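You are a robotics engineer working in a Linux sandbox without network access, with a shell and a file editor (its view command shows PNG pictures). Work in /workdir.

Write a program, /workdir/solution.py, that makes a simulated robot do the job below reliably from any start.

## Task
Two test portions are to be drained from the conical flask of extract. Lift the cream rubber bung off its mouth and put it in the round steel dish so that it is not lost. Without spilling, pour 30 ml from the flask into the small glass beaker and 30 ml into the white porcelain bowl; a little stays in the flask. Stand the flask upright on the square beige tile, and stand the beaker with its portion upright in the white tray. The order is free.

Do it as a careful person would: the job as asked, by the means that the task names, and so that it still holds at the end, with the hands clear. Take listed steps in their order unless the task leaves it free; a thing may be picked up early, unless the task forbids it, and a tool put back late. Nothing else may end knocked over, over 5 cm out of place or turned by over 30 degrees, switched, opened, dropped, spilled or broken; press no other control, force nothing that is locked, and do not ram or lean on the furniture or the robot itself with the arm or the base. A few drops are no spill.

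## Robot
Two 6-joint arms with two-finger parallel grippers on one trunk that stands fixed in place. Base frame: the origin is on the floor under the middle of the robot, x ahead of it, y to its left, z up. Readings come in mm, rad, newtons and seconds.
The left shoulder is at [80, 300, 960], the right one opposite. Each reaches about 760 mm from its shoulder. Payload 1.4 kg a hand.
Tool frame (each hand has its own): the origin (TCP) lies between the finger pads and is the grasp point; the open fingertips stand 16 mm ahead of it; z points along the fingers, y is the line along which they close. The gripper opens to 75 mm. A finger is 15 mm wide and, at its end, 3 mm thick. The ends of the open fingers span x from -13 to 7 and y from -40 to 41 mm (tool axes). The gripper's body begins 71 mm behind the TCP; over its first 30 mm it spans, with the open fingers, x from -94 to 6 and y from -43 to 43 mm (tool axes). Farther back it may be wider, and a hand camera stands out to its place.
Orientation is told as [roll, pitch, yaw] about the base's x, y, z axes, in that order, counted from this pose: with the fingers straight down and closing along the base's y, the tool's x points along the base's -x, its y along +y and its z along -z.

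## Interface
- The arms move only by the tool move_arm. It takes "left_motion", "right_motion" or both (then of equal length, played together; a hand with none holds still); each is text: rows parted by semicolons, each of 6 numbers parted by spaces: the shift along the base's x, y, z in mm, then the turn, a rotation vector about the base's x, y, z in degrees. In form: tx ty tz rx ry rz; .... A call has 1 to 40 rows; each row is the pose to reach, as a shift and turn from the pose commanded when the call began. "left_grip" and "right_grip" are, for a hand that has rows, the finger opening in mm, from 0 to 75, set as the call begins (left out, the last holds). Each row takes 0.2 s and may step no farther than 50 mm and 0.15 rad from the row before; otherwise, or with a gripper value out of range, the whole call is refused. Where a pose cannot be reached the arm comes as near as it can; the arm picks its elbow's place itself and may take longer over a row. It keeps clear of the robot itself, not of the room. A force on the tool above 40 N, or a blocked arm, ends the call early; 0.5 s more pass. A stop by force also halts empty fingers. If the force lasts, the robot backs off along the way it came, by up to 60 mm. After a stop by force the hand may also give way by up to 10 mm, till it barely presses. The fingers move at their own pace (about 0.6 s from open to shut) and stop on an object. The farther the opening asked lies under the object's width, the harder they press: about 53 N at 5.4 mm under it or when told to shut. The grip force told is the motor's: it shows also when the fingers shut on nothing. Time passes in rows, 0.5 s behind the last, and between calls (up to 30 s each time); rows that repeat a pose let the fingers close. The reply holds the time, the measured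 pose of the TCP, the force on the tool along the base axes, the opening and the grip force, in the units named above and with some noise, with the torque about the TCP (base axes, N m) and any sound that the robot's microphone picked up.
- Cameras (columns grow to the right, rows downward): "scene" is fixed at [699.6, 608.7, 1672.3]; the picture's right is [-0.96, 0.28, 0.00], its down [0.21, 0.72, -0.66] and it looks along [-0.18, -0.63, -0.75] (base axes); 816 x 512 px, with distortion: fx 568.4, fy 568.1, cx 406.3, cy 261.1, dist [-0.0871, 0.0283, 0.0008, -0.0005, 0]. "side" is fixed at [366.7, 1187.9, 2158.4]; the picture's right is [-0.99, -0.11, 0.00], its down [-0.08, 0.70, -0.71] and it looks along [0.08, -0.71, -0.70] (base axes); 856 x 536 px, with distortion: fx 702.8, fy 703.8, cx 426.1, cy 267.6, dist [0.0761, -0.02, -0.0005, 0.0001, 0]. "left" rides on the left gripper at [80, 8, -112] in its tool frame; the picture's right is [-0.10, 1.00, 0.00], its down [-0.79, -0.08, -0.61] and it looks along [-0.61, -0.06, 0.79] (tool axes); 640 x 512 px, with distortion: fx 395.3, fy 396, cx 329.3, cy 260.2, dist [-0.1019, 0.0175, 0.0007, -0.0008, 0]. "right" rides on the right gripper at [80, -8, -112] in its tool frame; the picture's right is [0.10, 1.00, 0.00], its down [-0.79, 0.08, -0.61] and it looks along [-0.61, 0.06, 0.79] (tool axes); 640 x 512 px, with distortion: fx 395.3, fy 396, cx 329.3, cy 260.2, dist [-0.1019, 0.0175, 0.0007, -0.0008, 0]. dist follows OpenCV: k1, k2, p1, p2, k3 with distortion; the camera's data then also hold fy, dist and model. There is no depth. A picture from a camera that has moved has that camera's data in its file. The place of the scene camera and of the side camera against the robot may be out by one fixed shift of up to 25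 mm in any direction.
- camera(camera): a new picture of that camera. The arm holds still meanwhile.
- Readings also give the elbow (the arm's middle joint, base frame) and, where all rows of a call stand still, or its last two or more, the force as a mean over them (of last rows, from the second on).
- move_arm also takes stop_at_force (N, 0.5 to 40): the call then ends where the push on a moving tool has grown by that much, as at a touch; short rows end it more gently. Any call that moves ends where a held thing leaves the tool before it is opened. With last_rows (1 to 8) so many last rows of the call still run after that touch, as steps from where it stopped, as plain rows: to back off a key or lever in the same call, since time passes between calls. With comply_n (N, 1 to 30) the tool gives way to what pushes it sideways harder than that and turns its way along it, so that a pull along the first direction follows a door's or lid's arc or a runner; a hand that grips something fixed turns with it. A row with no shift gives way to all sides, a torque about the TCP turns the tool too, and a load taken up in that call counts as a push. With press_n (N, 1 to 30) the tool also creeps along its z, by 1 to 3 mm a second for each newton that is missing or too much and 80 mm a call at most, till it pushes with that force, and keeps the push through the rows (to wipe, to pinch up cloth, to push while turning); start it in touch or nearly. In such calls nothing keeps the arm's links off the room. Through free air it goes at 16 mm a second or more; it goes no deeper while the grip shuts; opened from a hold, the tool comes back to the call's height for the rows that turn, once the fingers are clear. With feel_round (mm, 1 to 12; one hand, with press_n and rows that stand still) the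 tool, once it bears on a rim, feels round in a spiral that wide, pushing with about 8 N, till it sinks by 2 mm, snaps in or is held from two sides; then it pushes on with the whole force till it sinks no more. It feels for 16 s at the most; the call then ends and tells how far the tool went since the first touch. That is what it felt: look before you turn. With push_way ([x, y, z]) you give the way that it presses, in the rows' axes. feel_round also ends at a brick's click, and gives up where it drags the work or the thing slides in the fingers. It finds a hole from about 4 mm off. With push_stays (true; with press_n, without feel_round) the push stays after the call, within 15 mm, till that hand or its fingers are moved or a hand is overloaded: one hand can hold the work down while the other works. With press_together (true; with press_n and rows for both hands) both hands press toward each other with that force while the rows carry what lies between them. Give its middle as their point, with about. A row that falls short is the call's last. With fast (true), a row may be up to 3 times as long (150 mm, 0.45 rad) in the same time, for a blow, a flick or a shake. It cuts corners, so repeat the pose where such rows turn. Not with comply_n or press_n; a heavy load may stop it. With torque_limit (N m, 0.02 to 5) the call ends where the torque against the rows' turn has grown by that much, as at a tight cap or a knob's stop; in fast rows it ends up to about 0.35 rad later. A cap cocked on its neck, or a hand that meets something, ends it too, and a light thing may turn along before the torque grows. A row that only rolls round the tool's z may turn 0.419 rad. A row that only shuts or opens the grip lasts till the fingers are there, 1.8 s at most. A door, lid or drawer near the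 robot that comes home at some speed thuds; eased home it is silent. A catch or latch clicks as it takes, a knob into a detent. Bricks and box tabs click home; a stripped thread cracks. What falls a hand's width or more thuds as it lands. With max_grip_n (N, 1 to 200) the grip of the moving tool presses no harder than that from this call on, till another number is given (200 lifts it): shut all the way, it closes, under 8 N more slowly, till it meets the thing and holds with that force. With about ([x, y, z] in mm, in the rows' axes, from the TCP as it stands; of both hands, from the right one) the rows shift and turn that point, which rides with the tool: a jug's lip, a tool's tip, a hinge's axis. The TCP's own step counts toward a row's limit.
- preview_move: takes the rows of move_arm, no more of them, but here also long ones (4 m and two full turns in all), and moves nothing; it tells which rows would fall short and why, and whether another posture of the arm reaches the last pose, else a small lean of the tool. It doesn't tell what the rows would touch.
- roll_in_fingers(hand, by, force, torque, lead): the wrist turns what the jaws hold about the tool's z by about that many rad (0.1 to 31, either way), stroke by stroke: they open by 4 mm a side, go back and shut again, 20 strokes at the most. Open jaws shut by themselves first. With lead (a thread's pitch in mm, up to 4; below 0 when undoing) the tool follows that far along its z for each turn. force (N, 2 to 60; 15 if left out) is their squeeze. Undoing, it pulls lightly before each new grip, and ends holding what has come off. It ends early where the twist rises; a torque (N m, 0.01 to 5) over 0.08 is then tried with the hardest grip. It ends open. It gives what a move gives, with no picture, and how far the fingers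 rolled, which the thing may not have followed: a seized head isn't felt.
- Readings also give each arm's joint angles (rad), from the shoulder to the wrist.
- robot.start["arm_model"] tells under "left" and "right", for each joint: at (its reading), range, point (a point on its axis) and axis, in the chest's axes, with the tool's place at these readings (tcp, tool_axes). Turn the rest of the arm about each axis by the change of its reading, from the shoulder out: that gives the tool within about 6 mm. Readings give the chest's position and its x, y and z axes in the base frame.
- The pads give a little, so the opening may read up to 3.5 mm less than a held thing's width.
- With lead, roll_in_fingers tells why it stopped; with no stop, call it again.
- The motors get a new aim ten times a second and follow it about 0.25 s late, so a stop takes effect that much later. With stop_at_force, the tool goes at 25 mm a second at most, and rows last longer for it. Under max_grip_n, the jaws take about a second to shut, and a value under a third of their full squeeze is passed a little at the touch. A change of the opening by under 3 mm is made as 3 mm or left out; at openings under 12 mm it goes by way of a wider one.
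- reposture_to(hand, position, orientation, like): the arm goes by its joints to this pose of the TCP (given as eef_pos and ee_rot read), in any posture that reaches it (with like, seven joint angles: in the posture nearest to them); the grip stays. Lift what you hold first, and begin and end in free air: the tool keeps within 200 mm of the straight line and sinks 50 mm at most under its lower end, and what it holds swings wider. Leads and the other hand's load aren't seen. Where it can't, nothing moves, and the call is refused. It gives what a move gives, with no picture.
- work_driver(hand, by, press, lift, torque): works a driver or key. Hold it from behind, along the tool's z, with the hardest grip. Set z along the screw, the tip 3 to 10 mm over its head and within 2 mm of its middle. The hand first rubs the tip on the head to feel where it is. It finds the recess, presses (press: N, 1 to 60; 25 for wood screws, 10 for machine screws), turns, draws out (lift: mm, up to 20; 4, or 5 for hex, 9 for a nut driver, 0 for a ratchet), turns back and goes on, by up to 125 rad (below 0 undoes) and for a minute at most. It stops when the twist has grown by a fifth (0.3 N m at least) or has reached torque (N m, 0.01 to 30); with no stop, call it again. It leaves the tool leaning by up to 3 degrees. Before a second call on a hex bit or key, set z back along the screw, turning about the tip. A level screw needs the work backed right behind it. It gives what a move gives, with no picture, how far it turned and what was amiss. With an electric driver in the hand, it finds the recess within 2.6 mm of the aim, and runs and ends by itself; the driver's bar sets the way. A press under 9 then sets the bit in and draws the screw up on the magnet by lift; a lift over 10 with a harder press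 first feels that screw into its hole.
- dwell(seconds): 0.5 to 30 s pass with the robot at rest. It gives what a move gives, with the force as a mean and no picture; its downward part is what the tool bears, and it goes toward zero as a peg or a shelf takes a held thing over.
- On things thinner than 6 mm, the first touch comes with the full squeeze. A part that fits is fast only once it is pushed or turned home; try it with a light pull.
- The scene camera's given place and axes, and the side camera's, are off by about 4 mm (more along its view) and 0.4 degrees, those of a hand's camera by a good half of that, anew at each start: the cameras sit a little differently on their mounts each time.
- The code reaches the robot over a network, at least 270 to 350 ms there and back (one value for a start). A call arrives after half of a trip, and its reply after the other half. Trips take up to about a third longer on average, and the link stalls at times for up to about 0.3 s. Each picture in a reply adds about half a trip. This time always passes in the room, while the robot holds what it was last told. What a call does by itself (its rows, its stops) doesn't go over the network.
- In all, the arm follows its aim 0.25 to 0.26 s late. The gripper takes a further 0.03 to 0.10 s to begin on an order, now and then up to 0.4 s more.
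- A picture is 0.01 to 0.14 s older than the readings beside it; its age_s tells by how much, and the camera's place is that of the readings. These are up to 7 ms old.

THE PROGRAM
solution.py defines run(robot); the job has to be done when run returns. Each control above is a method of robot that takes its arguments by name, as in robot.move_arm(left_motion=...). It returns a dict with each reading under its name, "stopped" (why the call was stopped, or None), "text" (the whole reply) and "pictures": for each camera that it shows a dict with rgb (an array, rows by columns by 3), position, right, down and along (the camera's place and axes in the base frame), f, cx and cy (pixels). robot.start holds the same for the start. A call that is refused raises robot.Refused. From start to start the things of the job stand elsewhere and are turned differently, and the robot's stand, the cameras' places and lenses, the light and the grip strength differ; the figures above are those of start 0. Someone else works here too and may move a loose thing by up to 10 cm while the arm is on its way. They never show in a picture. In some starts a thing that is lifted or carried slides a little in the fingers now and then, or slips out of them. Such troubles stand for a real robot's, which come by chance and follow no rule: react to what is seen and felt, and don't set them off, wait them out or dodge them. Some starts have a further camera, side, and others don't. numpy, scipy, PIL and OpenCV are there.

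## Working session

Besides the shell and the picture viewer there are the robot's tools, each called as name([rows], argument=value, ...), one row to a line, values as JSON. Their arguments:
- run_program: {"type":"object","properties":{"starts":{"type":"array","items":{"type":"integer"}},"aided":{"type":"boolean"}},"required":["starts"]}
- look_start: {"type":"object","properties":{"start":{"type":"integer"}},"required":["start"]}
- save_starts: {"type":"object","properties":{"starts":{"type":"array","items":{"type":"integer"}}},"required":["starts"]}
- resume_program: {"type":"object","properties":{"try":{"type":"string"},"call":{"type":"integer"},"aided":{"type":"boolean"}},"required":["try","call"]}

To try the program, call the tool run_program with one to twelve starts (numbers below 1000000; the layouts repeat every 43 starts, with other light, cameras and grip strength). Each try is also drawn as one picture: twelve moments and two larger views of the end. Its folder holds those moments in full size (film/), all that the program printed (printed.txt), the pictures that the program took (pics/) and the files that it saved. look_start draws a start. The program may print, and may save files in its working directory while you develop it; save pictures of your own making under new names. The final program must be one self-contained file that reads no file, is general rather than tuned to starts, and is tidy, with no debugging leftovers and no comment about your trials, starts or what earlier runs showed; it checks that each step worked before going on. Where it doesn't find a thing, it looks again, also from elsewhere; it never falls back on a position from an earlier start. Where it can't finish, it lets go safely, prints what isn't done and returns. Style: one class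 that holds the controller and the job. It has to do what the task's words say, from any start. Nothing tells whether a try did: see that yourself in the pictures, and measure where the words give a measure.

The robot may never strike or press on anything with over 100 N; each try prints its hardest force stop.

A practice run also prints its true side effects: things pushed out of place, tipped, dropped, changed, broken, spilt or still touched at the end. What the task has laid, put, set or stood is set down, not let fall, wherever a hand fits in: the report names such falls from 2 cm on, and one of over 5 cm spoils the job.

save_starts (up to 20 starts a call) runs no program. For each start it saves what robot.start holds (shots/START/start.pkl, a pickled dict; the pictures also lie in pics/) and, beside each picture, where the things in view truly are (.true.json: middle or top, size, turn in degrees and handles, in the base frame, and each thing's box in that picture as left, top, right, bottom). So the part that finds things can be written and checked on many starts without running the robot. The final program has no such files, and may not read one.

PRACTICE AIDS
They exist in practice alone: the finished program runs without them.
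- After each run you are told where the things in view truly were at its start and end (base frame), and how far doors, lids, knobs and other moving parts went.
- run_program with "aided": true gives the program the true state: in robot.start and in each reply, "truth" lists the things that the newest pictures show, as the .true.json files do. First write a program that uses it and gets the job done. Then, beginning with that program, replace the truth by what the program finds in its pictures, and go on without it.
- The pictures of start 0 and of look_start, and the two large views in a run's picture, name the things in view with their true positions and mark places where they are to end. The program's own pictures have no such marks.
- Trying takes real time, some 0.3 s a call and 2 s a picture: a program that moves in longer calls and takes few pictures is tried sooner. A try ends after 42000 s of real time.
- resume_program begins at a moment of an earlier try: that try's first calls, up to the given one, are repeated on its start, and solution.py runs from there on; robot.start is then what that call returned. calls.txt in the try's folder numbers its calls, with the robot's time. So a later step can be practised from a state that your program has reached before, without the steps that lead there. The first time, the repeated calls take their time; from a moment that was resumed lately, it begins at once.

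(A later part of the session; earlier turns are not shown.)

```bash
cd /workdir; cat src/p6_work.py
```

```text
    # ------------------------------------------------------------ making room

    def pours_with(self, grip):
        """Whether the right hand, holding the flask so, can do the pours that are due and reach the tile."""
        if not firm(grip):
            return False
        for vessel in self.due:
            plans = islice(self.pour_plans(vessel, grip, 8, 14), 6)
            if not any(next(self.lookouts(plan, grip), None) for plan in plans):
                return False
        return self.plan_stand("right", "flask", grip, self.spots_on("tile", "flask")) is not None

    def hand_for_bung(self, ignore=()):
        """A hand that can take the bung and reach into the dish with it, or None."""
        for hand in ("right", "left"):
            if self.plan_grasp(hand, "bung", lambda grip: self.plan_stow(hand, grip) is not None, ignore):
                return hand
        return None

    def flask_at_hand(self, suits=None, ignore=()):
        """Whether the bung can be taken, if it is still on, and then the flask by the right hand."""
        return ((not self.capped or self.hand_for_bung(ignore) is not None)
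                and self.plan_grasp("right", "flask", suits, ignore) is not None)

    def fits_tray(self, grip):
        return self.plan_stand("left", "beaker", grip, self.spots_on("tray", "beaker")) is not None

    def workable(self):
        return (self.flask_at_hand(self.pours_with)
                and self.plan_grasp("left", "beaker", self.fits_tray, ["flask"]) is not None)

    def bare(self, views, spot, radius):
        """Whether some picture shows nothing but the dark bench round a spot."""
        disc = np.vstack([ring(share * radius, 0, 0, 48)[:, :3] for share in np.linspace(0.1, 1, 16)]) + spot
        for view in views:
            pixels = project(view, apply(np.linalg.inv(self.eye(view)), disc))
            if sample(view.clear, pixels).mean() > 0.97 and sample(view.brightness, pixels).max() < -0.7:
                return True
        return False

    def free_spots(self, name, views):
        """Bare places on the bench for a thing, the nearest first."""
        (near, _), (right, left) = WORK_AREA
        spots = np.array([[x, y, self.bench()] for x in range(near + 100, 780, 25)
                          for y in range(right + 200, left - 200, 25)])
        radius = BULK[name][0][0]
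        for other in set(STANDING) - {name}:
            spots = spots[footprint_distance(other, self.where(other), spots) > radius + 25]
        distances = np.linalg.norm(spots - self.spot(name), axis=1)
        spots = spots[distances > 35][np.argsort(distances[distances > 35])]
        return [spot for spot in spots if self.bare(views, spot, radius + 10)]

    def holds_if(self, name, spot, test):
        """The outcome of a test, were a thing standing at spot."""
        anchor = self.anchor[name]
        self.anchor[name] = shifted(anchor, spot - self.spot(name))
        outcome = test()
        self.anchor[name] = anchor
        return outcome

    def shift_thing(self, name, test):
        """Move a thing to the nearest bare place where the test holds, with either hand; whether that was tried."""
        hands = sorted(HANDS, key=lambda hand: np.linalg.norm(self.spot(name) - self.arms[hand].points[0]))
        hands = ([hand for hand in hands if self.plan_grasp(hand, name, firm)]
                 or [hand for hand in hands if self.plan_grasp(hand, name, least=4)][:1])
        for spot in self.free_spots(name, self.look(*HANDS)) if hands else ():
            if not all(self.holds_if(name, spot + shift, test) for shift in ([0, 0, 0], [8, 8, 0], [-8, -8, 0])):
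                continue
            for hand in hands:
                def suits(grip):
                    return self.plan_stand(hand, name, grip, [spot]) is not None

                if self.plan_grasp(hand, name, suits, least=4):
                    self.carry(hand, name, lambda: self.stand(hand, None, [spot]), suits)
                    self.withdraw(hand)
                    return True
        return False

    def free_flask(self, suits, least):
        """Move the beaker if it keeps both hands from a grip on the flask that suits; whether that was tried."""
        def free(ignore=()):
            return any(self.plan_grasp(hand, "flask", suits, ignore, least) for hand in HANDS)

        return not free() and free(["beaker"]) and self.shift_thing("beaker", free)

    def arrange(self):
        """Move the flask into the right hand's reach and the beaker out of its way, as far as needed."""
        for _ in range(6):
            if self.workable():
                return
            for hand in HANDS:
                self.withdraw(hand)
            if self.flask_at_hand(None, ["beaker"]) and self.shift_thing("beaker", self.workable):
                continue
            if self.free_flask(firm, 7) or self.free_flask(None, 7) or self.free_flask(None, 4):
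                continue
            if not (self.shift_thing("flask", self.workable) or self.shift_thing("flask", self.flask_at_hand)):
                return

    # ------------------------------------------------------------ the job

    def placed(self, name):
        """Whether a thing was last seen standing where it belongs, with all its foot."""
        goal = GOALS[name]
        if self.support[name] != goal or self.holder(name) or name in self.unsure:
            return False
        return name == "bung" or footprint_distance(goal, self.where(goal), self.spot(name)) < 4 - BULK[name][0][0]

    def undone(self):
        """What is still to do, in words."""
        return ([f"the {name} is not in its place on the {GOALS[name]}" for name in GOALS if not self.placed(name)]
                + [f"the {vessel} holds {amount:.0f} ml" for vessel, amount in self.portions.items()
                   if abs(amount - PORTION) > 4])

    def unstop(self):
        for _ in range(4):
            if self.capped and not self.hand_for_bung():
                self.arrange()
            hand = self.hand_for_bung() or "right"
            self.carry(hand, "bung", lambda: self.stow_bung(hand))
            if self.placed("bung"):
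                del self.anchor["bung"]
                return

    def share_out(self):
        for _ in range(4):
            if self.capped or self.support["bung"] == "flask":
                return
            if self.due:
                self.arrange()
            self.carry("right", "flask", self.drain, self.pours_with)
            if self.placed("flask") and not self.due:
                return

    def serve(self):
        for _ in range(4):
            self.carry("left", "beaker", lambda: self.stand("left", "tray"), self.fits_tray)
            if self.placed("beaker"):
                return

    def clear_hands(self):
        for hand in HANDS:
            if self.arms[hand].held:
                self.attempt(lambda: self.set_down(hand))
            if not self.arms[hand].held:
                self.withdraw(hand)

    def work(self):
        """Do the job, step by step; a step that can't be done is told and left."""
        for step in (self.survey, self.unstop, self.share_out, self.serve, self.clear_hands):
            stuck = step != self.survey and (self.unsure - {"bung"} or any(arm.held for arm in self.arms.values()))
            try:
                if step == self.clear_hands or not stuck:
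                    step()
            except (RuntimeError, self.robot.Refused) as trouble:
                print(f"given up: {trouble}")
        amounts = " and ".join(f"{amount:.0f} ml in the {vessel}" for vessel, amount in self.portions.items())
        print("not done: " + "; ".join(self.undone()) if self.undone() else f"done, with {amounts}")
```

```bash
cd /workdir; cat src/p2_see.py
```

```text
class Job:
    """The controller and the job."""

    def __init__(self, robot):
        self.robot = robot
        self.reply = robot.start
        self.arms = {hand: make_arm(robot.start, hand) for hand in HANDS}
        self.fixed = [camera for camera in robot.start["pictures"] if camera not in HANDS]
        self.random = np.random.default_rng(0)
        self.capped = True
        self.cast = {}
        self.anchor = {}
        self.support = dict.fromkeys(BULK)
        self.unsure = set(STANDING)
        self.portions = dict.fromkeys(("beaker", "bowl"), 0.0)
        self.due = list(self.portions)
        self.brink = FIRST_TILT

        spreads = {"bench": [3], "stand": [12] * 3}
        spreads.update({camera: [3, 3, 6] + [0.006] * 3 for camera in self.fixed})
        for hand in HANDS:
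            spreads[hand + " joints"] = np.array([1.2, 2, 2, 2.5, 2.5, 3]) * DEG
            spreads[hand] = [3] * 3 + [0.004] * 3
        spreads.update({name: [1] * 6 for name in BULK})
        ends = np.cumsum([len(spread) for spread in spreads.values()])
        self.slot = {key: np.arange(end - len(spreads[key]), end) for key, end in zip(spreads, ends)}
        self.state = np.zeros(ends[-1])
        self.covariance = np.diag(np.concatenate(list(spreads.values())) ** 2.0)
        for hand in HANDS:
            tool, points, axes = chain(self.arms[hand], self.readings(hand))
            slope = np.zeros((3, len(self.state)))
            slope[:, self.slot[hand + " joints"]] = np.cross(axes, tool[:3, 3] - points).T
            self.pin(slope, 3.5)

    # ------------------------------------------------------------ the estimate

    def readings(self, hand):
        return np.array(self.reply[hand + "_joint angles"], float)[JOINTS]

    def opening(self, hand):
        return self.reply[hand + "_grip_width"]

    def angles(self, hand, state=None):
        """The arm's joint angles, corrected for the errors of their readings."""
        return self.readings(hand) + (self.state if state is None else state)[self.slot[hand + " joints"]]

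    def offset(self, key, state=None):
        """The estimated error of a camera, a hand or a thing, as a small pose."""
        error = (self.state if state is None else state)[self.slot[key]]
        return pose(error[:3], error[3:])

    def tool(self, hand, state=None):
        """The pose that the tool truly has."""
        return chain(self.arms[hand], self.angles(hand, state))[0] @ self.offset(hand, state)

    def holder(self, name):
        return next((hand for hand in HANDS if self.arms[hand].held == name), None)

    def in_hand(self, name, state=None):
        """The pose of a held thing in the tool's frame."""
        return self.offset(name, state) @ self.anchor[name]

    def bench(self, state=None):
        return BENCH + (self.state if state is None else state)[self.slot["bench"][0]]

    def where(self, name, state=None):
        """The pose of a thing, whose origin is the middle of its foot."""
        state = self.state if state is None else state
        if self.holder(name):
            return self.tool(self.holder(name), state) @ self.in_hand(name, state)
        height = self.bench(state) + FLOORS[self.support[name]]
        return pose(UP * height) @ self.anchor[name] @ self.offset(name, state)

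    def eye(self, view, state=None):
        state = self.state if state is None else state
        if view.camera in HANDS:
            return self.tool(view.camera, state) @ view.nudge @ self.arms[view.camera].mount
        return shifted(view.frame, state[self.slot["stand"]]) @ self.offset(view.camera, state)

    def relative(self, view, name, state=None):
        """The pose of a thing in a camera's frame."""
        return np.linalg.inv(self.eye(view, state)) @ self.where(name, state)

    def sensitivity(self, view, name):
        """How a thing's pose in a camera's frame moves with the state (a 6 x n matrix)."""
        holder = self.holder(name)
        keys = {name, view.camera, view.camera + " joints" if view.camera in HANDS else "stand"}
        keys |= {holder, holder + " joints"} if holder else {"bench"}
        undo = np.linalg.inv(self.relative(view, name))
        slope = np.zeros((6, len(self.state)))
        for index in np.concatenate([self.slot[key] for key in keys]):
            state = self.state.copy()
            state[index] += 1e-3
            slope[:, index] = gap(self.relative(view, name, state) @ undo, np.eye(4)) / 1e-3
        return slope

    def loosen(self, key, spread):
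        self.covariance[self.slot[key], self.slot[key]] += np.square(spread)

    def pin(self, slope, spread):
        """Take in that some combinations of the state are right to within spread."""
        shared = slope @ self.covariance
        self.covariance -= shared.T @ np.linalg.solve(shared @ slope.T + spread ** 2 * np.eye(len(slope)), shared)

    def restart(self, name, anchor, spread):
        """Begin a thing's estimate anew."""
        slot = self.slot[name]
        self.anchor[name] = anchor
        self.state[slot] = self.covariance[slot] = self.covariance[:, slot] = 0
        self.loosen(name, spread)

    def put(self, name, spot, yaw, spread):
        """Begin the estimate of a thing that stands upright at spot."""
        turn = 0.05 if name in HALF_SIDES else 1e-3
        self.restart(name, pose([*spot[:2], 0], UP * yaw), [spread, spread, 0.3, 1e-3, 1e-3, turn])

    # ------------------------------------------------------------ seeing

    def arm_balls(self, hand, angles=None):
        tool, points, _ = chain(self.arms[hand], self.angles(hand) if angles is None else angles)
        return np.vstack([moved_balls(tool @ self.offset(hand), hand_balls(self.opening(hand))), link_balls(points)])

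    def take_view(self, camera):
        """A new picture, with a mask of what the robot does not hide."""
        picture = self.robot.camera(camera=camera)["pictures"][camera]
        rgb = np.ascontiguousarray(picture["rgb"][..., :3])
        grey = cv2.cvtColor(rgb, cv2.COLOR_RGB2GRAY).astype(np.float32)
        view = SimpleNamespace(
            camera=camera, rgb=rgb, grey=cv2.GaussianBlur(grey, (0, 0), 0.7), shade=np.log(grey + 15),
            frame=camera_pose(picture), focal=(picture["f"], picture.get("fy", picture["f"])),
            centre=(picture["cx"], picture["cy"]), distortion=picture.get("dist", [0] * 4))
        if camera in HANDS:
            arm = self.arms[camera]
            tool = chain(arm, self.readings(camera))[0]
            view.nudge = np.linalg.inv(tool) @ view.frame @ np.linalg.inv(arm.told_mount)

        view.colours = np.log(cv2.GaussianBlur(rgb.astype(np.float32), (0, 0), 1) + 15)
        red, green, blue = cv2.split(view.colours)
        yellowness = (red + green) / 2 - blue
        lit = (grey >= np.percentile(grey, 70)) & (rgb.max(2) < 250)
        self.cast.setdefault(camera, np.median(yellowness[lit]) if lit.any() else 0.0)
        view.yellowness = yellowness - self.cast[camera]
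        view.brightness = green - np.percentile(green, 97)
        view.tints = tints(view.brightness, view.yellowness)

        hidden = np.zeros(grey.shape, np.uint8)
        undo = np.linalg.inv(self.eye(view))
        for hand in HANDS:
            if hand == camera:
                to_camera = np.linalg.inv(self.arms[hand].mount)
                shapes = [finger_points(self.opening(hand), side) for side in (1, -1)]
                shapes.append(np.array([[x, y, z] for x, z in ((4, -61), (0, -100)) for y in (-55, 55)]))
                for shape in shapes:
                    hull = cv2.convexHull(project(view, apply(to_camera, shape)).astype(np.int32))
                    cv2.fillConvexPoly(hidden, hull, 1)
                    cv2.polylines(hidden, [hull], True, 1, 16)
                continue
            for *centre, radius in moved_balls(undo, self.arm_balls(hand)):
                if centre[2] > 60:
                    pixel = project(view, np.array(centre))
                    size = (radius + 15) * view.focal[0] / centre[2]
                    cv2.circle(hidden, (int(pixel[0]), int(pixel[1])), int(size), 1, -1)
        view.clear = np.pad(1 - hidden[4:-4, 4:-4], 4).astype(np.float32)
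        return view

    def bench_only(self, view):
        """A view in which the opaque things count as hidden, so that only what lies between them shows."""
        clear = view.clear.copy()
        for name in ("tray", "tile", "bowl", "dish"):
            (radius, height), boxy = BULK[name][0], name in HALF_SIDES
            rim = (rectangle(HALF_SIDES[name], height, 0, 0, 2) if boxy else ring(radius, height, 0))[:, :3]
            foot = rim * [1, 1, 0] * (1 if boxy else 0.7)
            points = apply(self.relative(view, name), np.vstack([rim, foot]))
            if points[:, 2].min() > 40:
                hull = cv2.convexHull(project(view, points).astype(np.int32))
                cv2.fillConvexPoly(clear, hull, 0)
                cv2.polylines(clear, [hull], True, 0, 4)
        return SimpleNamespace(**{**vars(view), "clear": clear})

    def fit_for(self, views, name):
        """The views as they serve to look for a thing; a bung on the bench may have rolled against others."""
        astray = name == "bung" and not self.support[name] and not self.holder(name)
        return [self.bench_only(view) for view in views] if astray else views

    def looks(self, name, frame):
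        """The contour that a thing now has, for a pose in a camera's frame."""
        if name == "flask":
            filled = not (self.holder(name) or self.support[name] or any(self.portions.values()))
        else:
            filled = self.portions.get(name, 0) > 8
        return contour(name, np.linalg.inv(frame)[:3, 3], self.capped, filled, self.holder(name) or self.support[name])

    def outline(self, view, name, frame):
        return trace(view, self.looks(name, frame), frame)

    def check_mount(self, view):
        """Correct a hand camera's place on its tool by the fingers that it sees."""
        arm, rows = self.arms[view.camera], finger_contour(self.opening(view.camera))
        whole = SimpleNamespace(**{**vars(view), "clear": np.ones_like(view.clear)})
        prior = np.diag(np.array([1.3, 1.3, 2.7, 0.003, 0.003, 0.003]) ** -2.0)
        error = np.zeros(6)
        for reach in (16, 12, 9, 7, 5, 4, 3, 3):
            frame = pose(error[:3], error[3:]) @ np.linalg.inv(arm.mount)
            weight, pull = contour_pull(whole, *trace(view, rows, frame), reach, 0)
            error += np.linalg.solve(weight + prior, pull - prior @ error)
        if error @ prior @ error < 30:
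            arm.mount = arm.mount @ np.linalg.inv(pose(error[:3], error[3:]))

    def backing(self, view, name, state=None):
        """The supported and the visible share of a thing's contour at its estimated place."""
        points, normals, kinds = self.outline(view, name, self.relative(view, name, state))
        return np.ravel(evidence(view, points[None], normals, kinds, 1.5))

    def align(self, sights):
        """The likely change of state that lays contours best over their pictures, by random search."""
        values, vectors = np.linalg.eigh(self.covariance)
        root = vectors * np.sqrt(np.maximum(values, 0))
        best, width = np.zeros(len(self.state)), 1.0
        for _ in range(6):
            draws = self.random.normal(size=(700, len(best))) * np.linspace(0, 1.4, 700)[:, None] ** 0.3
            changes = width * draws @ root.T
            score, blur = 0, 0
            for view, name, slope in sights:
                points, normals, kinds = self.outline(view, name, self.relative(view, name, self.state + best))
                placings = drift(points, changes @ slope.T)
                scatter = np.linalg.norm(placings[:, 0, :2].std(0))
                score = score + evidence(view, placings, normals, kinds, max(1.5, 0.35 * scatter))[0]
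                blur = max(blur, scatter)
            best = best + changes[np.argmax(score)]
            if blur < 2.5:
                break
            width *= 0.45
        return best

    def fuse(self, views, names):
        """Refine the estimate by the contours of some things in some pictures; whether any bore them out."""
        sights = [(view, name, self.sensitivity(view, name)) for view in views for name in sorted(names)
                  if self.backing(view, name)[1] > 0.1]
        if not sights:
            return False
        change = self.align(sights)
        shares = [self.backing(view, name, self.state + change) for view, name, _ in sights]
        sights = [sight for sight, (supported, visible) in zip(sights, shares)
                  if visible >= 0.2 and supported >= 0.3 * visible]
        if not sights:
            return False
        prior = np.linalg.inv(self.covariance)
        fault = np.diag([0.4 ** 2] * 3 + [0.003 ** 2] * 3)
        for reach in (5, 4, 3, 2.5, 2.5):
            weight, pull = prior.copy(), np.zeros(len(change))
            for view, name, slope in sights:
                frame = self.relative(view, name, self.state + change)
                local, tug = contour_pull(view, *self.outline(view, name, frame), reach, frame[:3, 3])
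                temper = np.linalg.inv(np.eye(6) + local @ fault)
                centred = np.vstack([slope[:3] + np.cross(slope[3:].T, frame[:3, 3]).T, slope[3:]])
                weight += centred.T @ temper @ local @ centred
                pull += centred.T @ temper @ (tug + local @ centred @ change)
            change = np.linalg.solve(weight, pull)
        covariance = np.linalg.inv(weight)
        self.state, self.covariance = self.state + change, (covariance + covariance.T) / 2
        return True

    def scan(self, views, name, spots, yaw, slack):
        """Score each of many spots as the place of a standing thing, over several pictures."""
        height = self.bench() + FLOORS[self.support[name]]
        middle = spots.mean(0)
        supported, visible = np.zeros((2, len(spots)))
        for view in views:
            undo = np.linalg.inv(self.eye(view))
            points, normals, kinds = self.outline(view, name, undo @ pose([*middle, height], UP * yaw))
            for first in range(0, len(spots), 8000):
                part = slice(first, first + 8000)
                placings = (points + ((spots[part] - middle) @ undo[:3, :2].T)[:, None]).astype(np.float32)
                shares = evidence(view, placings, normals, kinds, slack)
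                supported[part] += shares[0]
                visible[part] += shares[1]
        return supported / (visible + 0.15)

    def search(self, views, name, area):
        """The best place for a thing within an area: (score, spot, yaw)."""
        views, boxy = self.fit_for(views, name), name in HALF_SIDES
        step = 8.0 if boxy else 3.0
        yaws = np.arange(0, 180 if name == "tray" else 90, 6) * DEG if boxy else [0.0]
        spots = np.stack(np.meshgrid(*(np.arange(*span, step) for span in area)), -1).reshape(-1, 2)
        for other in set(self.anchor) - self.unsure - {name}:
            distances = footprint_distance(other, self.where(other), spots)
            if other == self.support[name]:
                spots = spots[distances < -12]
            elif not self.holder(other) and self.support[other] != name and not self.support[name]:
                spots = spots[distances > BULK[name][0][0] - 12]
        if not len(spots):
            return 0.0, None, None
        scores = np.array([self.scan(views, name, spots, yaw, step * 0.8) for yaw in yaws])
        nearby = np.stack(np.meshgrid(*[np.linspace(-step, step, 9)] * 2), -1).reshape(-1, 2)
        found = []
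        for _ in range(4):
            turn, index = np.unravel_index(scores.argmax(), scores.shape)
            for yaw in yaws[turn] + np.arange(-4.5, 5, 1.5) * DEG if boxy else yaws:
                fine = self.scan(views, name, spots[index] + nearby, yaw, 2.0 if boxy else 1.5)
                found.append((fine.max(), spots[index] + nearby[fine.argmax()], yaw))
            scores[:, np.linalg.norm(spots - spots[index], axis=1) < 25] = -1
        return max(found, key=lambda entry: entry[0])

    def find(self, views, name, area, least):
        """Take the best place in an area for a thing, if its score is above least."""
        score, spot, yaw = self.search(views, name, area)
        if score > least:
            self.put(name, spot, yaw, 50)
            self.unsure.discard(name)
            for view in sorted(views, key=lambda view: -self.backing(view, name)[0])[:1]:
                middle, slope = self.relative(view, name)[:3, 3], self.sensitivity(view, name)
                ray = middle / np.linalg.norm(middle)
                self.pin(np.cross(ray, slope[:3].T + np.cross(slope[3:].T, middle)).T, 2.5)
        return score > least

    def discover(self, views):
        """Find the things that are still missing, laying each picture on those that are known."""
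        aligned = []
        for view in views:
            if self.fuse([view], set(STANDING) - self.unsure) or view.camera in self.fixed:
                aligned.append(view)
            least = 0.68 if len(aligned) < 2 else 0.45 if view is views[-1] else 0.62
            found = [name for name in STANDING
                     if name in self.unsure and aligned and self.find(aligned, name, WORK_AREA, least)]
            for earlier in aligned:
                self.fuse([earlier], found)

    def presence(self, views, name):
        """How far the pictures bear out a thing's estimated place, and how much of it they show."""
        supported, visible = sum(self.backing(view, name) for view in self.fit_for(views, name))
        return supported / (visible + 0.15), visible

    def slides(self, view, name):
        """Poses that a held thing may have slid or turned to in the fingers, by its hand's picture."""
        to_camera = np.linalg.inv(view.nudge @ self.arms[view.camera].mount)
        moves = np.array([[ahead, 0, -down] for ahead in np.arange(-10, 11, 2.5) for down in np.arange(-6, 38, 1.5)])
        least, found = max(self.presence([view], name)[0] + 0.1, 0.3), []
        for turns in np.split(np.arange(-45, 46, 3), [5, 12, 19, 26]):
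            options = []
            for turn in turns * DEG:
                grip = pose(turn=[0, turn, 0]) @ self.in_hand(name)
                frame = to_camera @ grip
                points, normals, kinds = self.outline(view, name, frame)
                supported, visible = evidence(view, points + (moves @ frame[:3, :3].T)[:, None], normals, kinds, 1.5)
                scores = supported / (visible + 0.15) - 0.2 * abs(turn) - 0.005 * np.abs(moves[:, 0])
                options.append((scores.max(), grip @ pose(moves[scores.argmax()])))
            score, grip = max(options, key=lambda option: option[0])
            if score > least:
                found.append(grip)
        return found

    def follow_held(self, views, name):
        """Fit a held thing to the pictures, where it was or where it may have slid to, whichever they bear out best."""
        self.loosen(name, [0.8, 0.1, 0.4, 0, 0.015, 0.004])
        own = [view for view in views if view.camera == self.holder(name)]
        grips = [grip for view in own for grip in self.slides(view, name)]
        before, start, outcomes = self.in_hand(name), (self.state, self.covariance, self.anchor[name]), []
        for grip in [None] + grips:
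            self.state, self.covariance, self.anchor[name] = (part.copy() for part in start)
            if grip is not None:
                self.restart(name, grip, [3, 0.5, 2, 0.01, 0.05, 0.015])
            self.fuse(own, [name])
            self.fuse([view for view in views if view.camera != self.holder(name)], [name])
            present, slid = self.presence(views, name)[0], slippage(before, self.in_hand(name))
            if grip is None or present > 0.42:
                outcomes.append((present - min(0.06 * slid, 0.1), self.state, self.covariance, self.anchor[name]))
        _, self.state, self.covariance, self.anchor[name] = max(outcomes, key=lambda outcome: outcome[0])

    def look(self, *hands):
        """Look with the fixed cameras and the given hands, and follow whatever has moved; gives the views."""
        views = [self.take_view(camera) for camera in self.fixed + list(hands)]
        known = [name for name in self.anchor if name not in self.unsure]
        standing = [name for name in known if not self.holder(name)]
        for name in standing:
            self.loosen(name, [0.5, 0.5, 0, 0, 0, 0.002 * (name in HALF_SIDES)])
        for camera in self.fixed:
            self.loosen(camera, [0.3] * 3 + [3e-4] * 3)
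        for view in views:
            self.fuse([view], standing)
        for name in set(known) - set(standing) - {"bung"}:
            self.follow_held(views, name)
        for name in standing:
            present, visible = self.presence(views, name)
            if visible > 0.4 and present < 0.55:
                if self.find(views, name, around(self.spot(name), 125), max(present + 0.25, 0.45, SEEN[name])):
                    for view in views:
                        self.fuse([view], [name])
        return views
```

```bash
cd /workdir; cat src/p3_move.py
```

```text
    # ------------------------------------------------------------ moving

    def solve(self, hand, goal, seed=None, slack=0.0):
        """True joint angles that put the tool at goal with room left for the joints' lag, or None."""
        arm = self.arms[hand]
        angles, reached = solve_arm(arm, goal @ np.linalg.inv(self.offset(hand)),
                                    self.angles(hand) if seed is None else seed)
        read = angles - self.state[self.slot[hand + " joints"]]
        told = read + self.sag(hand, angles, arm.weight)
        low, high = arm.limits.T
        inside = all(((value > low + slack) & (value < high - slack)).all() for value in (angles, read, told))
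        return angles if reached and inside else None

    def solve_all(self, hand, goals, seed=None, slack=0.0):
        """The joint path through a row of poses, or None."""
        path = []
        for goal in goals:
            seed = self.solve(hand, goal, seed, slack)
            if seed is None:
                return None
            path.append(seed)
        return path

    def sag(self, hand, angles, weight):
        """How far the joints give under the weight (N) of what the hand holds."""
        arm = self.arms[hand]
        if not weight or not arm.held:
            return np.zeros(6)
        tool, points, axes = chain(arm, angles)
        centre = apply(tool @ self.in_hand(arm.held), UP * 0.33 * BULK[arm.held][-1][1])
        return (np.cross(centre - points, UP * weight) * axes).sum(1) / STIFFNESS

    def swept(self, hand, path, carried=None):
        """Balls that cover the arm and its load, (name, grip), along a joint path."""
        name = self.arms[hand].held
        name, grip = carried or (name, name and self.in_hand(name))
        balls = []
        for angles in path:
            tool, points, _ = chain(self.arms[hand], angles)
            tool = tool @ self.offset(hand)
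            balls += [moved_balls(tool, hand_balls(held_width(name, grip) if name else 75)), link_balls(points)]
            if name:
                balls.append(moved_balls(tool @ grip, thing_balls(name)))
        return np.vstack(balls)

    def room(self, hand, path, ignore=(), carried=None):
        """The least distance from the arm and its load to anything else, along a joint path."""
        name = carried[0] if carried else self.arms[hand].held
        balls = self.swept(hand, path, carried)
        distances = [np.inf if "bench" in ignore else (balls[:, 2] - balls[:, 3]).min() - self.bench()]
        for other in self.anchor:
            if other != name and other not in ignore and not self.holder(other):
                topped = other == "flask" and self.capped
                distances.append(ball_distance(other, self.where(other), balls, topped * BUNG_HEIGHT))
        if "arm" not in ignore:
            other = HANDS[hand == "left"]
            distances.append(apart(balls, self.swept(other, [self.angles(other)])) - ARM_GAP)
        return min(distances)

    def send(self, hand, aims, **options):
        """Have an arm's motors follow a row of joint angles, as the readings count them."""
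        arm = self.arms[hand]
        for first in range(0, len(aims), 40):
            origin, part = chain(arm, arm.aim)[0], aims[first:first + 40]
            rows = [gap(chain(arm, aim)[0], origin) / [1, 1, 1, DEG, DEG, DEG] for aim in part]
            before = self.readings(hand)
            self.reply = self.robot.move_arm(
                **{hand + "_motion": ";".join(" ".join(f"{value:.3f}" for value in row) for row in rows)}, **options)
            self.loosen(hand + " joints", 0.3 * DEG * np.sqrt(np.linalg.norm(self.readings(hand) - before)))
            self.loosen(hand, np.array([1, 1, 1, 0, 0, 0]) * np.sqrt(np.linalg.norm(self.readings(hand) - before)))
            short = self.reply["stopped"] or any("out of reach" in key for key in self.reply)
            arm.aim = self.readings(hand) if short else part[-1]
            if short and "now the measured" not in self.reply["text"]:
                arm.aim = arm.aim + self.sag(hand, self.angles(hand), arm.weight)
            if arm.held and (self.opening(hand) < SHUT or "left the tool" in str(self.reply["stopped"])):
                name = arm.held
                self.release(hand, None)
                self.unsure.add(name)
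                raise InterruptedError(f"the {name} slipped out of the fingers")
            if short:
                return False
        return True

    def release(self, hand, support):
        """Take in that a hand's thing now stands on a support, right under where it was held."""
        arm = self.arms[hand]
        self.support[arm.held] = support
        self.put(arm.held, self.where(arm.held)[:3, 3], 0, 3)
        arm.held, arm.weight = None, 0.0

    def follow(self, hand, path, weight=None, rest=2, **options):
        """Go through true joint angles, aiming ahead for the load and the friction; whether the tool got there.

        With weight, the load that the arm is to bear changes to that on the way.
        """
        arm, last = self.arms[hand], self.angles(hand)
        error = last - self.readings(hand)
        excess = arm.aim - self.readings(hand) - self.sag(hand, last, arm.weight)
        play = np.clip(excess, -FRICTION, FRICTION)
        bias = excess - play
        weights = np.linspace(arm.weight, arm.weight if weight is None else weight, len(path) + 1)[1:]
        aims = []
        for angles, load in zip(path, weights):
            play = np.clip(play + 3 * (angles - last), -FRICTION, FRICTION)
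            bias = bias * np.exp(-np.abs(angles - last).max() / 0.5)
            aim = angles - error + self.sag(hand, angles, load) + play + bias
            aims.append(np.clip(aim, *(arm.limits + [-0.025, 0.025]).T))
            last = angles
        arm.weight = weights[-1]
        sent = self.send(hand, aims + aims[-1:] * rest, **options)
        return sent and np.linalg.norm(gap(chain(arm, last)[0], chain(arm, self.angles(hand))[0])[:3]) < 25

    def run_path(self, hand, path, speed=None, **options):
        """Follow a joint path at a pace that suits what the hand holds."""
        speed = speed or (14 if self.arms[hand].held else 26)
        return self.follow(hand, paced(self.arms[hand], [self.angles(hand)] + list(path), speed), **options)

    def straight(self, hand, goal, speed=8, **options):
        """Go the short way to a pose nearby."""
        path = self.solve_all(hand, swing(self.arms[hand].points[0], self.tool(hand), goal))
        return path is not None and self.run_path(hand, path, speed, **options)

    def settle(self, hand, goal, within=1.5):
        """Correct the tool's pose until it is within so many mm of goal or is held up; gives what is left."""
        error = np.full(6, np.inf)
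        for attempt in range(4):
            before, error = error, gap(goal, self.tool(hand))
            left = max(np.linalg.norm(error[:3]), 150 * np.linalg.norm(error[3:]))
            held_up = left > 7 and np.linalg.norm((error - before)[:3]) < 0.3 * left
            angles = self.solve(hand, goal)
            if left < within or held_up or attempt == 3 or angles is None:
                return left
            self.follow(hand, np.linspace(self.angles(hand), angles, 3 + int(left / 10))[1:])

    def route(self, hand, goal, margin=15, ignore=()):
        """A joint path to goal that keeps clear of everything, or None."""
        base, start = self.arms[hand].points[0], self.tool(hand)
        end = self.solve(hand, goal)
        if end is None:
            return None
        here, there = (self.room(hand, [angles], ignore) - 2 for angles in (self.angles(hand), end))
        margin = min(margin, here, max(there, 3))

        def drawn_back(frame, height, pull):
            out = (frame[:3, 3] - base) * [1, 1, 0]
            pull = np.clip(np.linalg.norm(out) - 330, 0, pull)
            return shifted(frame, UP * max(self.bench() + height - frame[2, 3], 0) - pull * out / np.linalg.norm(out))

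        for height in (0, 100, 120, 140, 190, 240, 290, 340):
            for pull in (0, 60, 130, 220):
                stops = [start, drawn_back(start, height, pull), drawn_back(goal, height, pull), goal]
                path = self.solve_all(hand, [frame for a, b in zip(stops, stops[1:]) for frame in swing(base, a, b)])
                if path is not None and self.room(hand, path, ignore) >= margin:
                    return path
        return None

    def travel(self, hand, goal, **options):
        """Go to a pose by a clear way."""
        path = self.route(hand, goal, **options)
        return path is not None and self.run_path(hand, path)

    def grip(self, hand, opening, force=200):
        """Move the fingers while the arm keeps still; gives the opening that they stop at."""
        rows = 6 if opening == 0 else 3
        self.send(hand, [self.arms[hand].aim] * rows, **{hand + "_grip": opening}, max_grip_n=force)
        return self.opening(hand)

    def heading(self, hand, point):
        """The direction from an arm's first joint to a point."""
        return np.arctan2(*(np.asarray(point)[1::-1] - self.arms[hand].points[0][1::-1]))

    def rest_pose(self, hand):
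        """Drawn back from the bench, with the hand's camera on the things."""
        side = 1 if hand == "left" else -1
        return pose([330, 285 * side, self.bench() + 235], pointing(-20 * DEG * side, 52 * DEG))

    def withdraw(self, hand):
        """Take an arm out of the way; with a load, back over where that stood."""
        arm, goal = self.arms[hand], self.rest_pose(hand)
        if arm.held:
            goal = self.lifted(arm.origin[1] @ np.linalg.inv(self.in_hand(arm.held)))
        return np.linalg.norm(gap(goal, self.tool(hand))[:3]) < 20 or self.travel(hand, goal)

    def vantage(self, hand, point, distance, elevation, turn=0.0):
        """The pose from which a hand's camera has a point in the clear part of its picture."""
        heading = self.heading(hand, point) + turn
        axes = pointing(heading, elevation + 19 * DEG)
        return pose(point - distance * pointing(heading, elevation)[:, 2] - axes @ self.arms[hand].mount[:3, 3], axes)

    def survey(self):
        """Draw the arms back and find all the things, looking from further places if need be."""
        for hand in HANDS:
            self.withdraw(hand)
        views = [self.take_view(camera) for camera in self.fixed + list(HANDS)]
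        for view in views[-2:]:
            self.check_mount(view)
        self.discover(views)
        for turn, dip in ((15, 62), (-25, 62), (0, 42), (-35, 45)):
            if not self.unsure:
                break
            for hand, side in zip(HANDS, (1, -1)):
                frame = self.rest_pose(hand)
                self.travel(hand, pose(frame[:3, 3], pointing((turn - 20) * DEG * side, dip * DEG)))
            self.discover([self.take_view(camera) for camera in self.fixed + list(HANDS)])
        if self.unsure:
            raise RuntimeError("could not find the " + " and the ".join(sorted(self.unsure)))
```

```bash
cd /workdir; cat src/p4_job.py
```

```text
    # ------------------------------------------------------------ picking and placing

    def spot(self, name):
        """The middle of a thing's foot; None stands for the bench."""
        if name is None:
            return UP * self.bench()
        if name == "bung" and self.capped:
            return self.spot("flask") + UP * FLASK_HEIGHT
        return self.where(name)[:3, 3]

    def stands_on(self, name):
        return "flask" if name == "bung" and self.capped else self.support[name]

    def seed(self, hand, point):
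        """Joint angles from which to solve for a pose near a point."""
        return np.array([self.heading(hand, point), 0.9, 1.6, -0.3, np.pi / 2, 0.0])

    def clear_path(self, hand, goals, margin, ignore=(), carried=None, slack=SLACK):
        """Whether an arm reaches a row of poses and keeps a margin to all else, the other arm aside."""
        path = self.solve_all(hand, goals, self.seed(hand, goals[0][:3, 3]), slack)
        return path is not None and self.room(hand, path, ("arm", *ignore), carried) >= margin

    def inspect(self, hand, name):
        """Look at a thing from close by, if the hand can get there."""
        top = self.spot(name) + UP * BULK[name][-1][1]
        point = top - UP * 0.6 * (top[2] - self.bench())
        for distance, elevation in ((280, 38), (330, 30), (330, 48), (400, 30), (480, 25)):
            if self.travel(hand, self.vantage(hand, point, distance, elevation * DEG), margin=30):
                break
        return self.look(hand)

    def stays(self, name, *hands, covered=False):
        """Look; whether a thing is seen where it stood or, if a hand covers it, at least nowhere else."""
        before, views = self.spot(name), self.look(*hands)
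        shows = name is None or covered or self.presence(views, name)[0] > GONE
        return shows and np.linalg.norm(self.spot(name) - before) < ASTRAY

    def look_again(self, name):
        """Take both arms out of the way, and look all over the bench for a thing that has been moved."""
        for hand in HANDS:
            self.withdraw(hand)
        views = self.look(*HANDS)
        if self.find(views, name, WORK_AREA, max(self.presence(views, name)[0] + 0.15, SEEN[name])):
            self.fuse(views, [name])

    def locate(self, hand, name):
        """Look for a thing that has left the hand, on whatever it may have come to stand; gives views of it."""
        places = {None: around(self.spot(name), 260)}
        for support in ("dish", "flask", "tile") if name == "bung" else ("tile", "tray"):
            places[support] = around(self.spot(support), 18 if support == "flask" else 1.7 * BULK[support][0][0])
        self.unsure.add(name)
        views = self.inspect(hand, name)
        for _ in range(2):
            leads = []
            for support, area in places.items():
                self.support[name] = support
                leads.append((*self.search(views, name, area), support))
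            for score, spot, _, support in sorted(leads, key=lambda lead: -lead[0]):
                if score < 0.75 * SEEN[name]:
                    break
                self.support[name] = support
                self.put(name, spot, 0, 5)
                views = self.inspect(hand, name)
                if self.find(views, name, around(spot, 15), SEEN[name]):
                    self.fuse(views, [name])
                    return views
            self.withdraw(hand)
            views = self.look(*HANDS)
        self.support[name] = None
        raise RuntimeError(f"the {name} is not to be seen standing anywhere")

    @staticmethod
    def grip_of(hold):
        """The pose that a thing has in the tool's frame when it is taken with this hold."""
        height, short, dip = hold
        return np.linalg.inv(backed(pose(UP * height, pointing(0, dip * DEG)), short))

    @staticmethod
    def standoff(goal):
        return shifted(backed(goal, 62), UP * 12)

    @staticmethod
    def lifted(goal):
        return shifted(backed(goal, 8), UP * 40)

    def grasp_pose(self, name, heading, hold):
        return pose(self.spot(name), UP * heading) @ np.linalg.inv(self.grip_of(hold))

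    def plan_grasp(self, hand, name, suits=None, ignore=(), least=7):
        """A way (heading, hold) for a hand to take a thing, or None; suits tells which grips will do."""
        ignore = [name, *ignore] + ["flask"] * (self.stands_on(name) == "flask")
        verdicts = {}
        for margin in sorted({14, 7, least}, reverse=True):
            turns = (0, -15, 15, -30, 30, -45, 45, -60, 60) if margin >= 7 else (0, -5, 5, -10, 10, -20, 20, -30, 30)
            for turn in turns:
                for hold in GRASPS[name].holds:
                    heading = self.heading(hand, self.spot(name)) + turn * DEG
                    goal = self.grasp_pose(name, heading, hold)
                    stops = [backed(goal, 7 - margin), backed(goal, 30), self.standoff(goal), self.lifted(goal)]
                    if verdicts.get(hold, True) and self.clear_path(hand, stops, margin, ignore):
                        verdicts[hold] = suits is None or suits(self.grip_of(hold))
                        if verdicts[hold]:
                            return heading, hold
        return None

    def close_in(self, hand, name, way, mark):
        """Ease the open fingers round a thing from its standoff, as long as the mark stays in place."""
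        for distance in (20, 0, None):
            if not self.stays(mark, hand):
                return False
            goals = [backed(self.grasp_pose(name, *way), short) for short in range(4)]
            goal = next((goal for goal in goals if self.solve(hand, goal) is not None), goals[0])
            if distance is not None and not self.straight(hand, backed(goal, distance)):
                return False
        return self.settle(hand, goal) < 5

    def reach_for(self, hand, name, suits):
        """Bring the open fingers round a thing, following it if it is moved meanwhile."""
        mark = "flask" if self.stands_on(name) == "flask" else name
        for _ in range(4):
            if self.presence(self.inspect(hand, name), mark)[0] > GONE:
                way = self.plan_grasp(hand, name, suits, least=2)
                if way is None:
                    return False
                if self.travel(hand, self.standoff(self.grasp_pose(name, *way))):
                    if self.close_in(hand, name, way, mark):
                        return True
                    self.straight(hand, self.standoff(self.tool(hand)))
            self.look_again(mark)
        return False

    def nearer(self, hand):
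        """A pose for the held thing a little nearer to the arm than it stood, or None if there is no room."""
        arm = self.arms[hand]
        for distance in (35, 25, 15):
            frame = arm.origin[1] @ pose([-distance, 0, 0])
            goal = frame @ np.linalg.inv(arm.grip)
            if (self.clear_path(hand, [goal], 6, ["bench"])
                    and self.clear_path(hand, [self.standoff(goal)], 6, (), (None, None))):
                return frame
        return None

    def pick(self, hand, name, suits=None):
        """Take a thing and lift it a little; suits tells which grips will do for what follows.

        What only the fingertips reach stays just clear of the bench, to be set down nearer by.
        """
        arm, grasp = self.arms[hand], GRASPS[name]
        if self.opening(hand) < 70:
            self.grip(hand, 75)
        if not self.reach_for(hand, name, suits):
            return False
        width = self.grip(hand, 0, grasp.force)
        tool, spot, support = self.tool(hand), self.spot(name), self.stands_on(name)
        grip = np.linalg.inv(tool) @ pose(spot, UP * np.arctan2(tool[1, 2], tool[0, 2]))
        grip[1, 3] -= apply(grip, UP * np.linalg.inv(grip)[2, 3])[1]
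        if not well_gripped(name, grip, width, support == "flask"):
            self.let_go(hand)
            raise InterruptedError(f"the fingers missed the {name}")
        arm.held, arm.grip, arm.origin = name, grip, (support, tool @ grip)
        self.capped = self.capped and name != "bung"
        self.restart(name, grip, [1.5, 0.4, 1.5, 1e-3, 0.02, 0.01])
        self.follow(hand, [self.angles(hand)] * 4, weight=0.8 * grasp.weight, rest=0)
        nearer = None if support or firm(grip) else self.nearer(hand)
        raised = self.lifted(tool) if nearer is None else shifted(backed(tool, 5), UP * 18)
        if not self.straight(hand, raised, speed=6, weight=grasp.weight):
            self.straight(hand, tool, speed=3, weight=0.0)
            self.release(hand, support)
            self.let_go(hand)
            raise InterruptedError(f"the {name} did not come up freely")
        if nearer is not None:
            arm.origin = None, nearer
            raise InterruptedError(f"only the fingertips reach the {name}")
        self.look(hand)
        self.check_hold(hand)
        return True

    def check_hold(self, hand):
        """Break off the step if the held thing no longer sits in the fingers as it was taken."""
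        arm = self.arms[hand]
        if slippage(arm.grip, self.in_hand(arm.held)) > 1:
            raise InterruptedError(f"the {arm.held} slid in the fingers")

    def let_go(self, hand):
        """Open the fingers and draw them away from what they held; shut on nothing, they draw away first."""
        shut = self.opening(hand) < SHUT
        if not shut:
            self.grip(hand, 75)
        self.straight(hand, self.standoff(self.tool(hand)))
        if shut:
            self.grip(hand, 75)

    def plan_stand(self, hand, name, grip, spots, ignore=()):
        """A pose on one of the spots in which a thing with this grip can be stood, or None."""
        for margin in (14, 7):
            for spot in spots:
                for turn in (0, -15, 15, -30, 30, -45, 45):
                    frame = pose(spot, UP * (self.heading(hand, spot) + turn * DEG))
                    goal = frame @ np.linalg.inv(grip)
                    empty = [backed(goal, -4), self.standoff(goal)]
                    if (self.clear_path(hand, empty, margin, [name, *ignore], (None, None))
                            and self.clear_path(hand, [self.lifted(goal)], margin, ignore, (name, grip))):
                        return frame
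        return None

    def spots_on(self, support, name):
        """Places for a thing well inside the tile or the tray, the middle first."""
        frame = self.where(support)
        slack = np.array(HALF_SIDES[support]) - BULK[name][0][0] - (14 if support == "tile" else 28)
        grid = [np.array([a, b]) * slack for a in (0, -0.5, 0.5, -1, 1) for b in (0, -0.5, 0.5, -1, 1)]
        return [apply(frame, np.r_[offset, FLOORS[support]]) for offset in sorted(grid, key=np.linalg.norm)]

    def lower(self, hand, support, frame):
        """Ease the held thing down into a pose on a support and let go of it there, unless that moves."""
        name, base = self.arms[hand].held, self.spot(support)

        def goal(height):
            return shifted(frame, self.spot(support) - base + UP * height) @ np.linalg.inv(self.in_hand(name))

        if not self.stays(support, *HANDS):
            return False
        self.straight(hand, goal(9), speed=6)
        if self.stays(support, hand):
            self.settle(hand, goal(5), within=2)
            self.straight(hand, goal(-3), speed=1.5, weight=0.0)
            if self.spot(name)[2] - frame[2, 3] < 12:
                self.release(hand, support)
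                self.let_go(hand)
                return True
        self.straight(hand, self.lifted(self.tool(hand)), speed=6, weight=0.85 * GRASPS[name].weight)
        return False

    def stand(self, hand, support, spots=None):
        """Stand the held thing upright on the tile or the tray, or else on one of some spots of the bench."""
        name = self.arms[hand].held
        for _ in range(4):
            places = self.spots_on(support, name) if spots is None else spots
            frame = self.plan_stand(hand, name, self.in_hand(name), places)
            if frame is None:
                return False
            arrived = self.travel(hand, self.lifted(frame @ np.linalg.inv(self.in_hand(name))))
            if arrived and self.lower(hand, support, frame):
                return True
            if support:
                self.look_again(support)
        return False

    def set_down(self, hand):
        """Put whatever a hand holds back where it was taken from, or else where it belongs."""
        arm = self.arms[hand]
        if arm.held == "bung":
            return self.stow_bung(hand)
        support, frame = arm.origin
        if np.linalg.norm(self.spot(arm.held) - frame[:3, 3]) < 60 and self.lower(hand, support, frame):
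            return True
        return (self.stand(hand, support, [frame[:3, 3]]) or self.stand(hand, GOALS[arm.held])
                or self.stand(hand, None, self.free_spots(arm.held, self.look(*HANDS))))

    def over_dish(self, grip, axes, height):
        """The tool's pose that has the bung's lowest point at a height over the middle of the dish."""
        balls = moved_balls(pose(turn=axes) @ grip, thing_balls("bung"))
        ahead = 4 * rotation(UP * np.arctan2(axes[1, 2], axes[0, 2]))[:, 0]
        return pose(self.spot("dish") + ahead + UP * (height - (balls[:, 2] - balls[:, 3]).min()), axes)

    def plan_stow(self, hand, grip):
        """Tool axes with which a hand can reach into the dish with the bung, or None."""
        for turn in (0, -20, 20, -40, 40):
            for dip in (46, 54, 62, 72):
                axes = pointing(self.heading(hand, self.spot("dish")) + turn * DEG, dip * DEG)
                goals = [self.over_dish(grip, axes, height) for height in (12, 65)]
                if self.clear_path(hand, goals, 9, ["dish"], (None, None)):
                    return axes
        return None

    def stow_bung(self, hand):
        """Set the held bung down in the dish."""
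        grip = self.in_hand("bung")
        for _ in range(4):
            axes = self.plan_stow(hand, grip)
            arrived = axes is not None and self.travel(hand, self.over_dish(grip, axes, 65))
            if not (arrived and self.stays("dish", *HANDS)):
                self.look_again("dish")
                continue
            self.straight(hand, self.over_dish(grip, axes, 26))
            if not self.stays("dish", hand, covered=True):
                self.straight(hand, shifted(self.tool(hand), UP * 40))
                self.look_again("dish")
                continue
            self.settle(hand, self.over_dish(grip, axes, 16))
            self.straight(hand, self.over_dish(grip, axes, 5), speed=2, weight=0.0)
            above = shifted(self.tool(hand), UP * 65)
            self.release(hand, "dish")
            self.grip(hand, 48)
            self.straight(hand, above)
            self.grip(hand, 75)
            return True
        return False

    @staticmethod
    def attempt(step):
        """Do a step as far as it goes; a thing that slips ends it."""
        try:
            step()
        except InterruptedError as trouble:
            print(f"{trouble}; taking it anew")

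    def carry(self, hand, name, deliver, suits=None):
        """Try to pick a thing up and deliver it. Either way the hand ends empty and the thing is seen to stand."""
        arm = self.arms[hand]
        self.withdraw(HANDS[hand == "left"])
        self.attempt(lambda: self.pick(hand, name, suits) and deliver())
        if arm.held:
            self.attempt(lambda: self.set_down(hand))
        if arm.held:
            raise RuntimeError(f"found no way to set the {name} down")
        if self.opening(hand) < 70:
            self.let_go(hand)
        self.check_stand(hand, "flask" if name == "bung" and self.capped else name)

    def shows_bung(self, views):
        """Whether the pictures bear out the flask with the bung on it as well as without."""
        shares = {}
        for capped in (not self.capped, self.capped):
            self.capped = capped
            shares[capped] = self.presence(views, "flask")[0]
        return shares[True] > shares[False] - 0.04

    def check_stand(self, hand, name):
        """Make sure where a thing stands after it was handled. The flask may have lost its bung meanwhile."""
        stoppered = name == "flask" and self.capped
        views = [] if name in self.unsure else self.inspect(hand, name)
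        if not views or self.presence(views, name)[0] < SEEN[name] - 0.12:
            self.capped = self.capped and not stoppered
            views = self.locate(hand, name)
        if stoppered:
            self.capped = self.shows_bung(views)
            if not self.capped:
                self.put("bung", self.spot(name), 0, 5)
                self.locate(hand, "bung")
```

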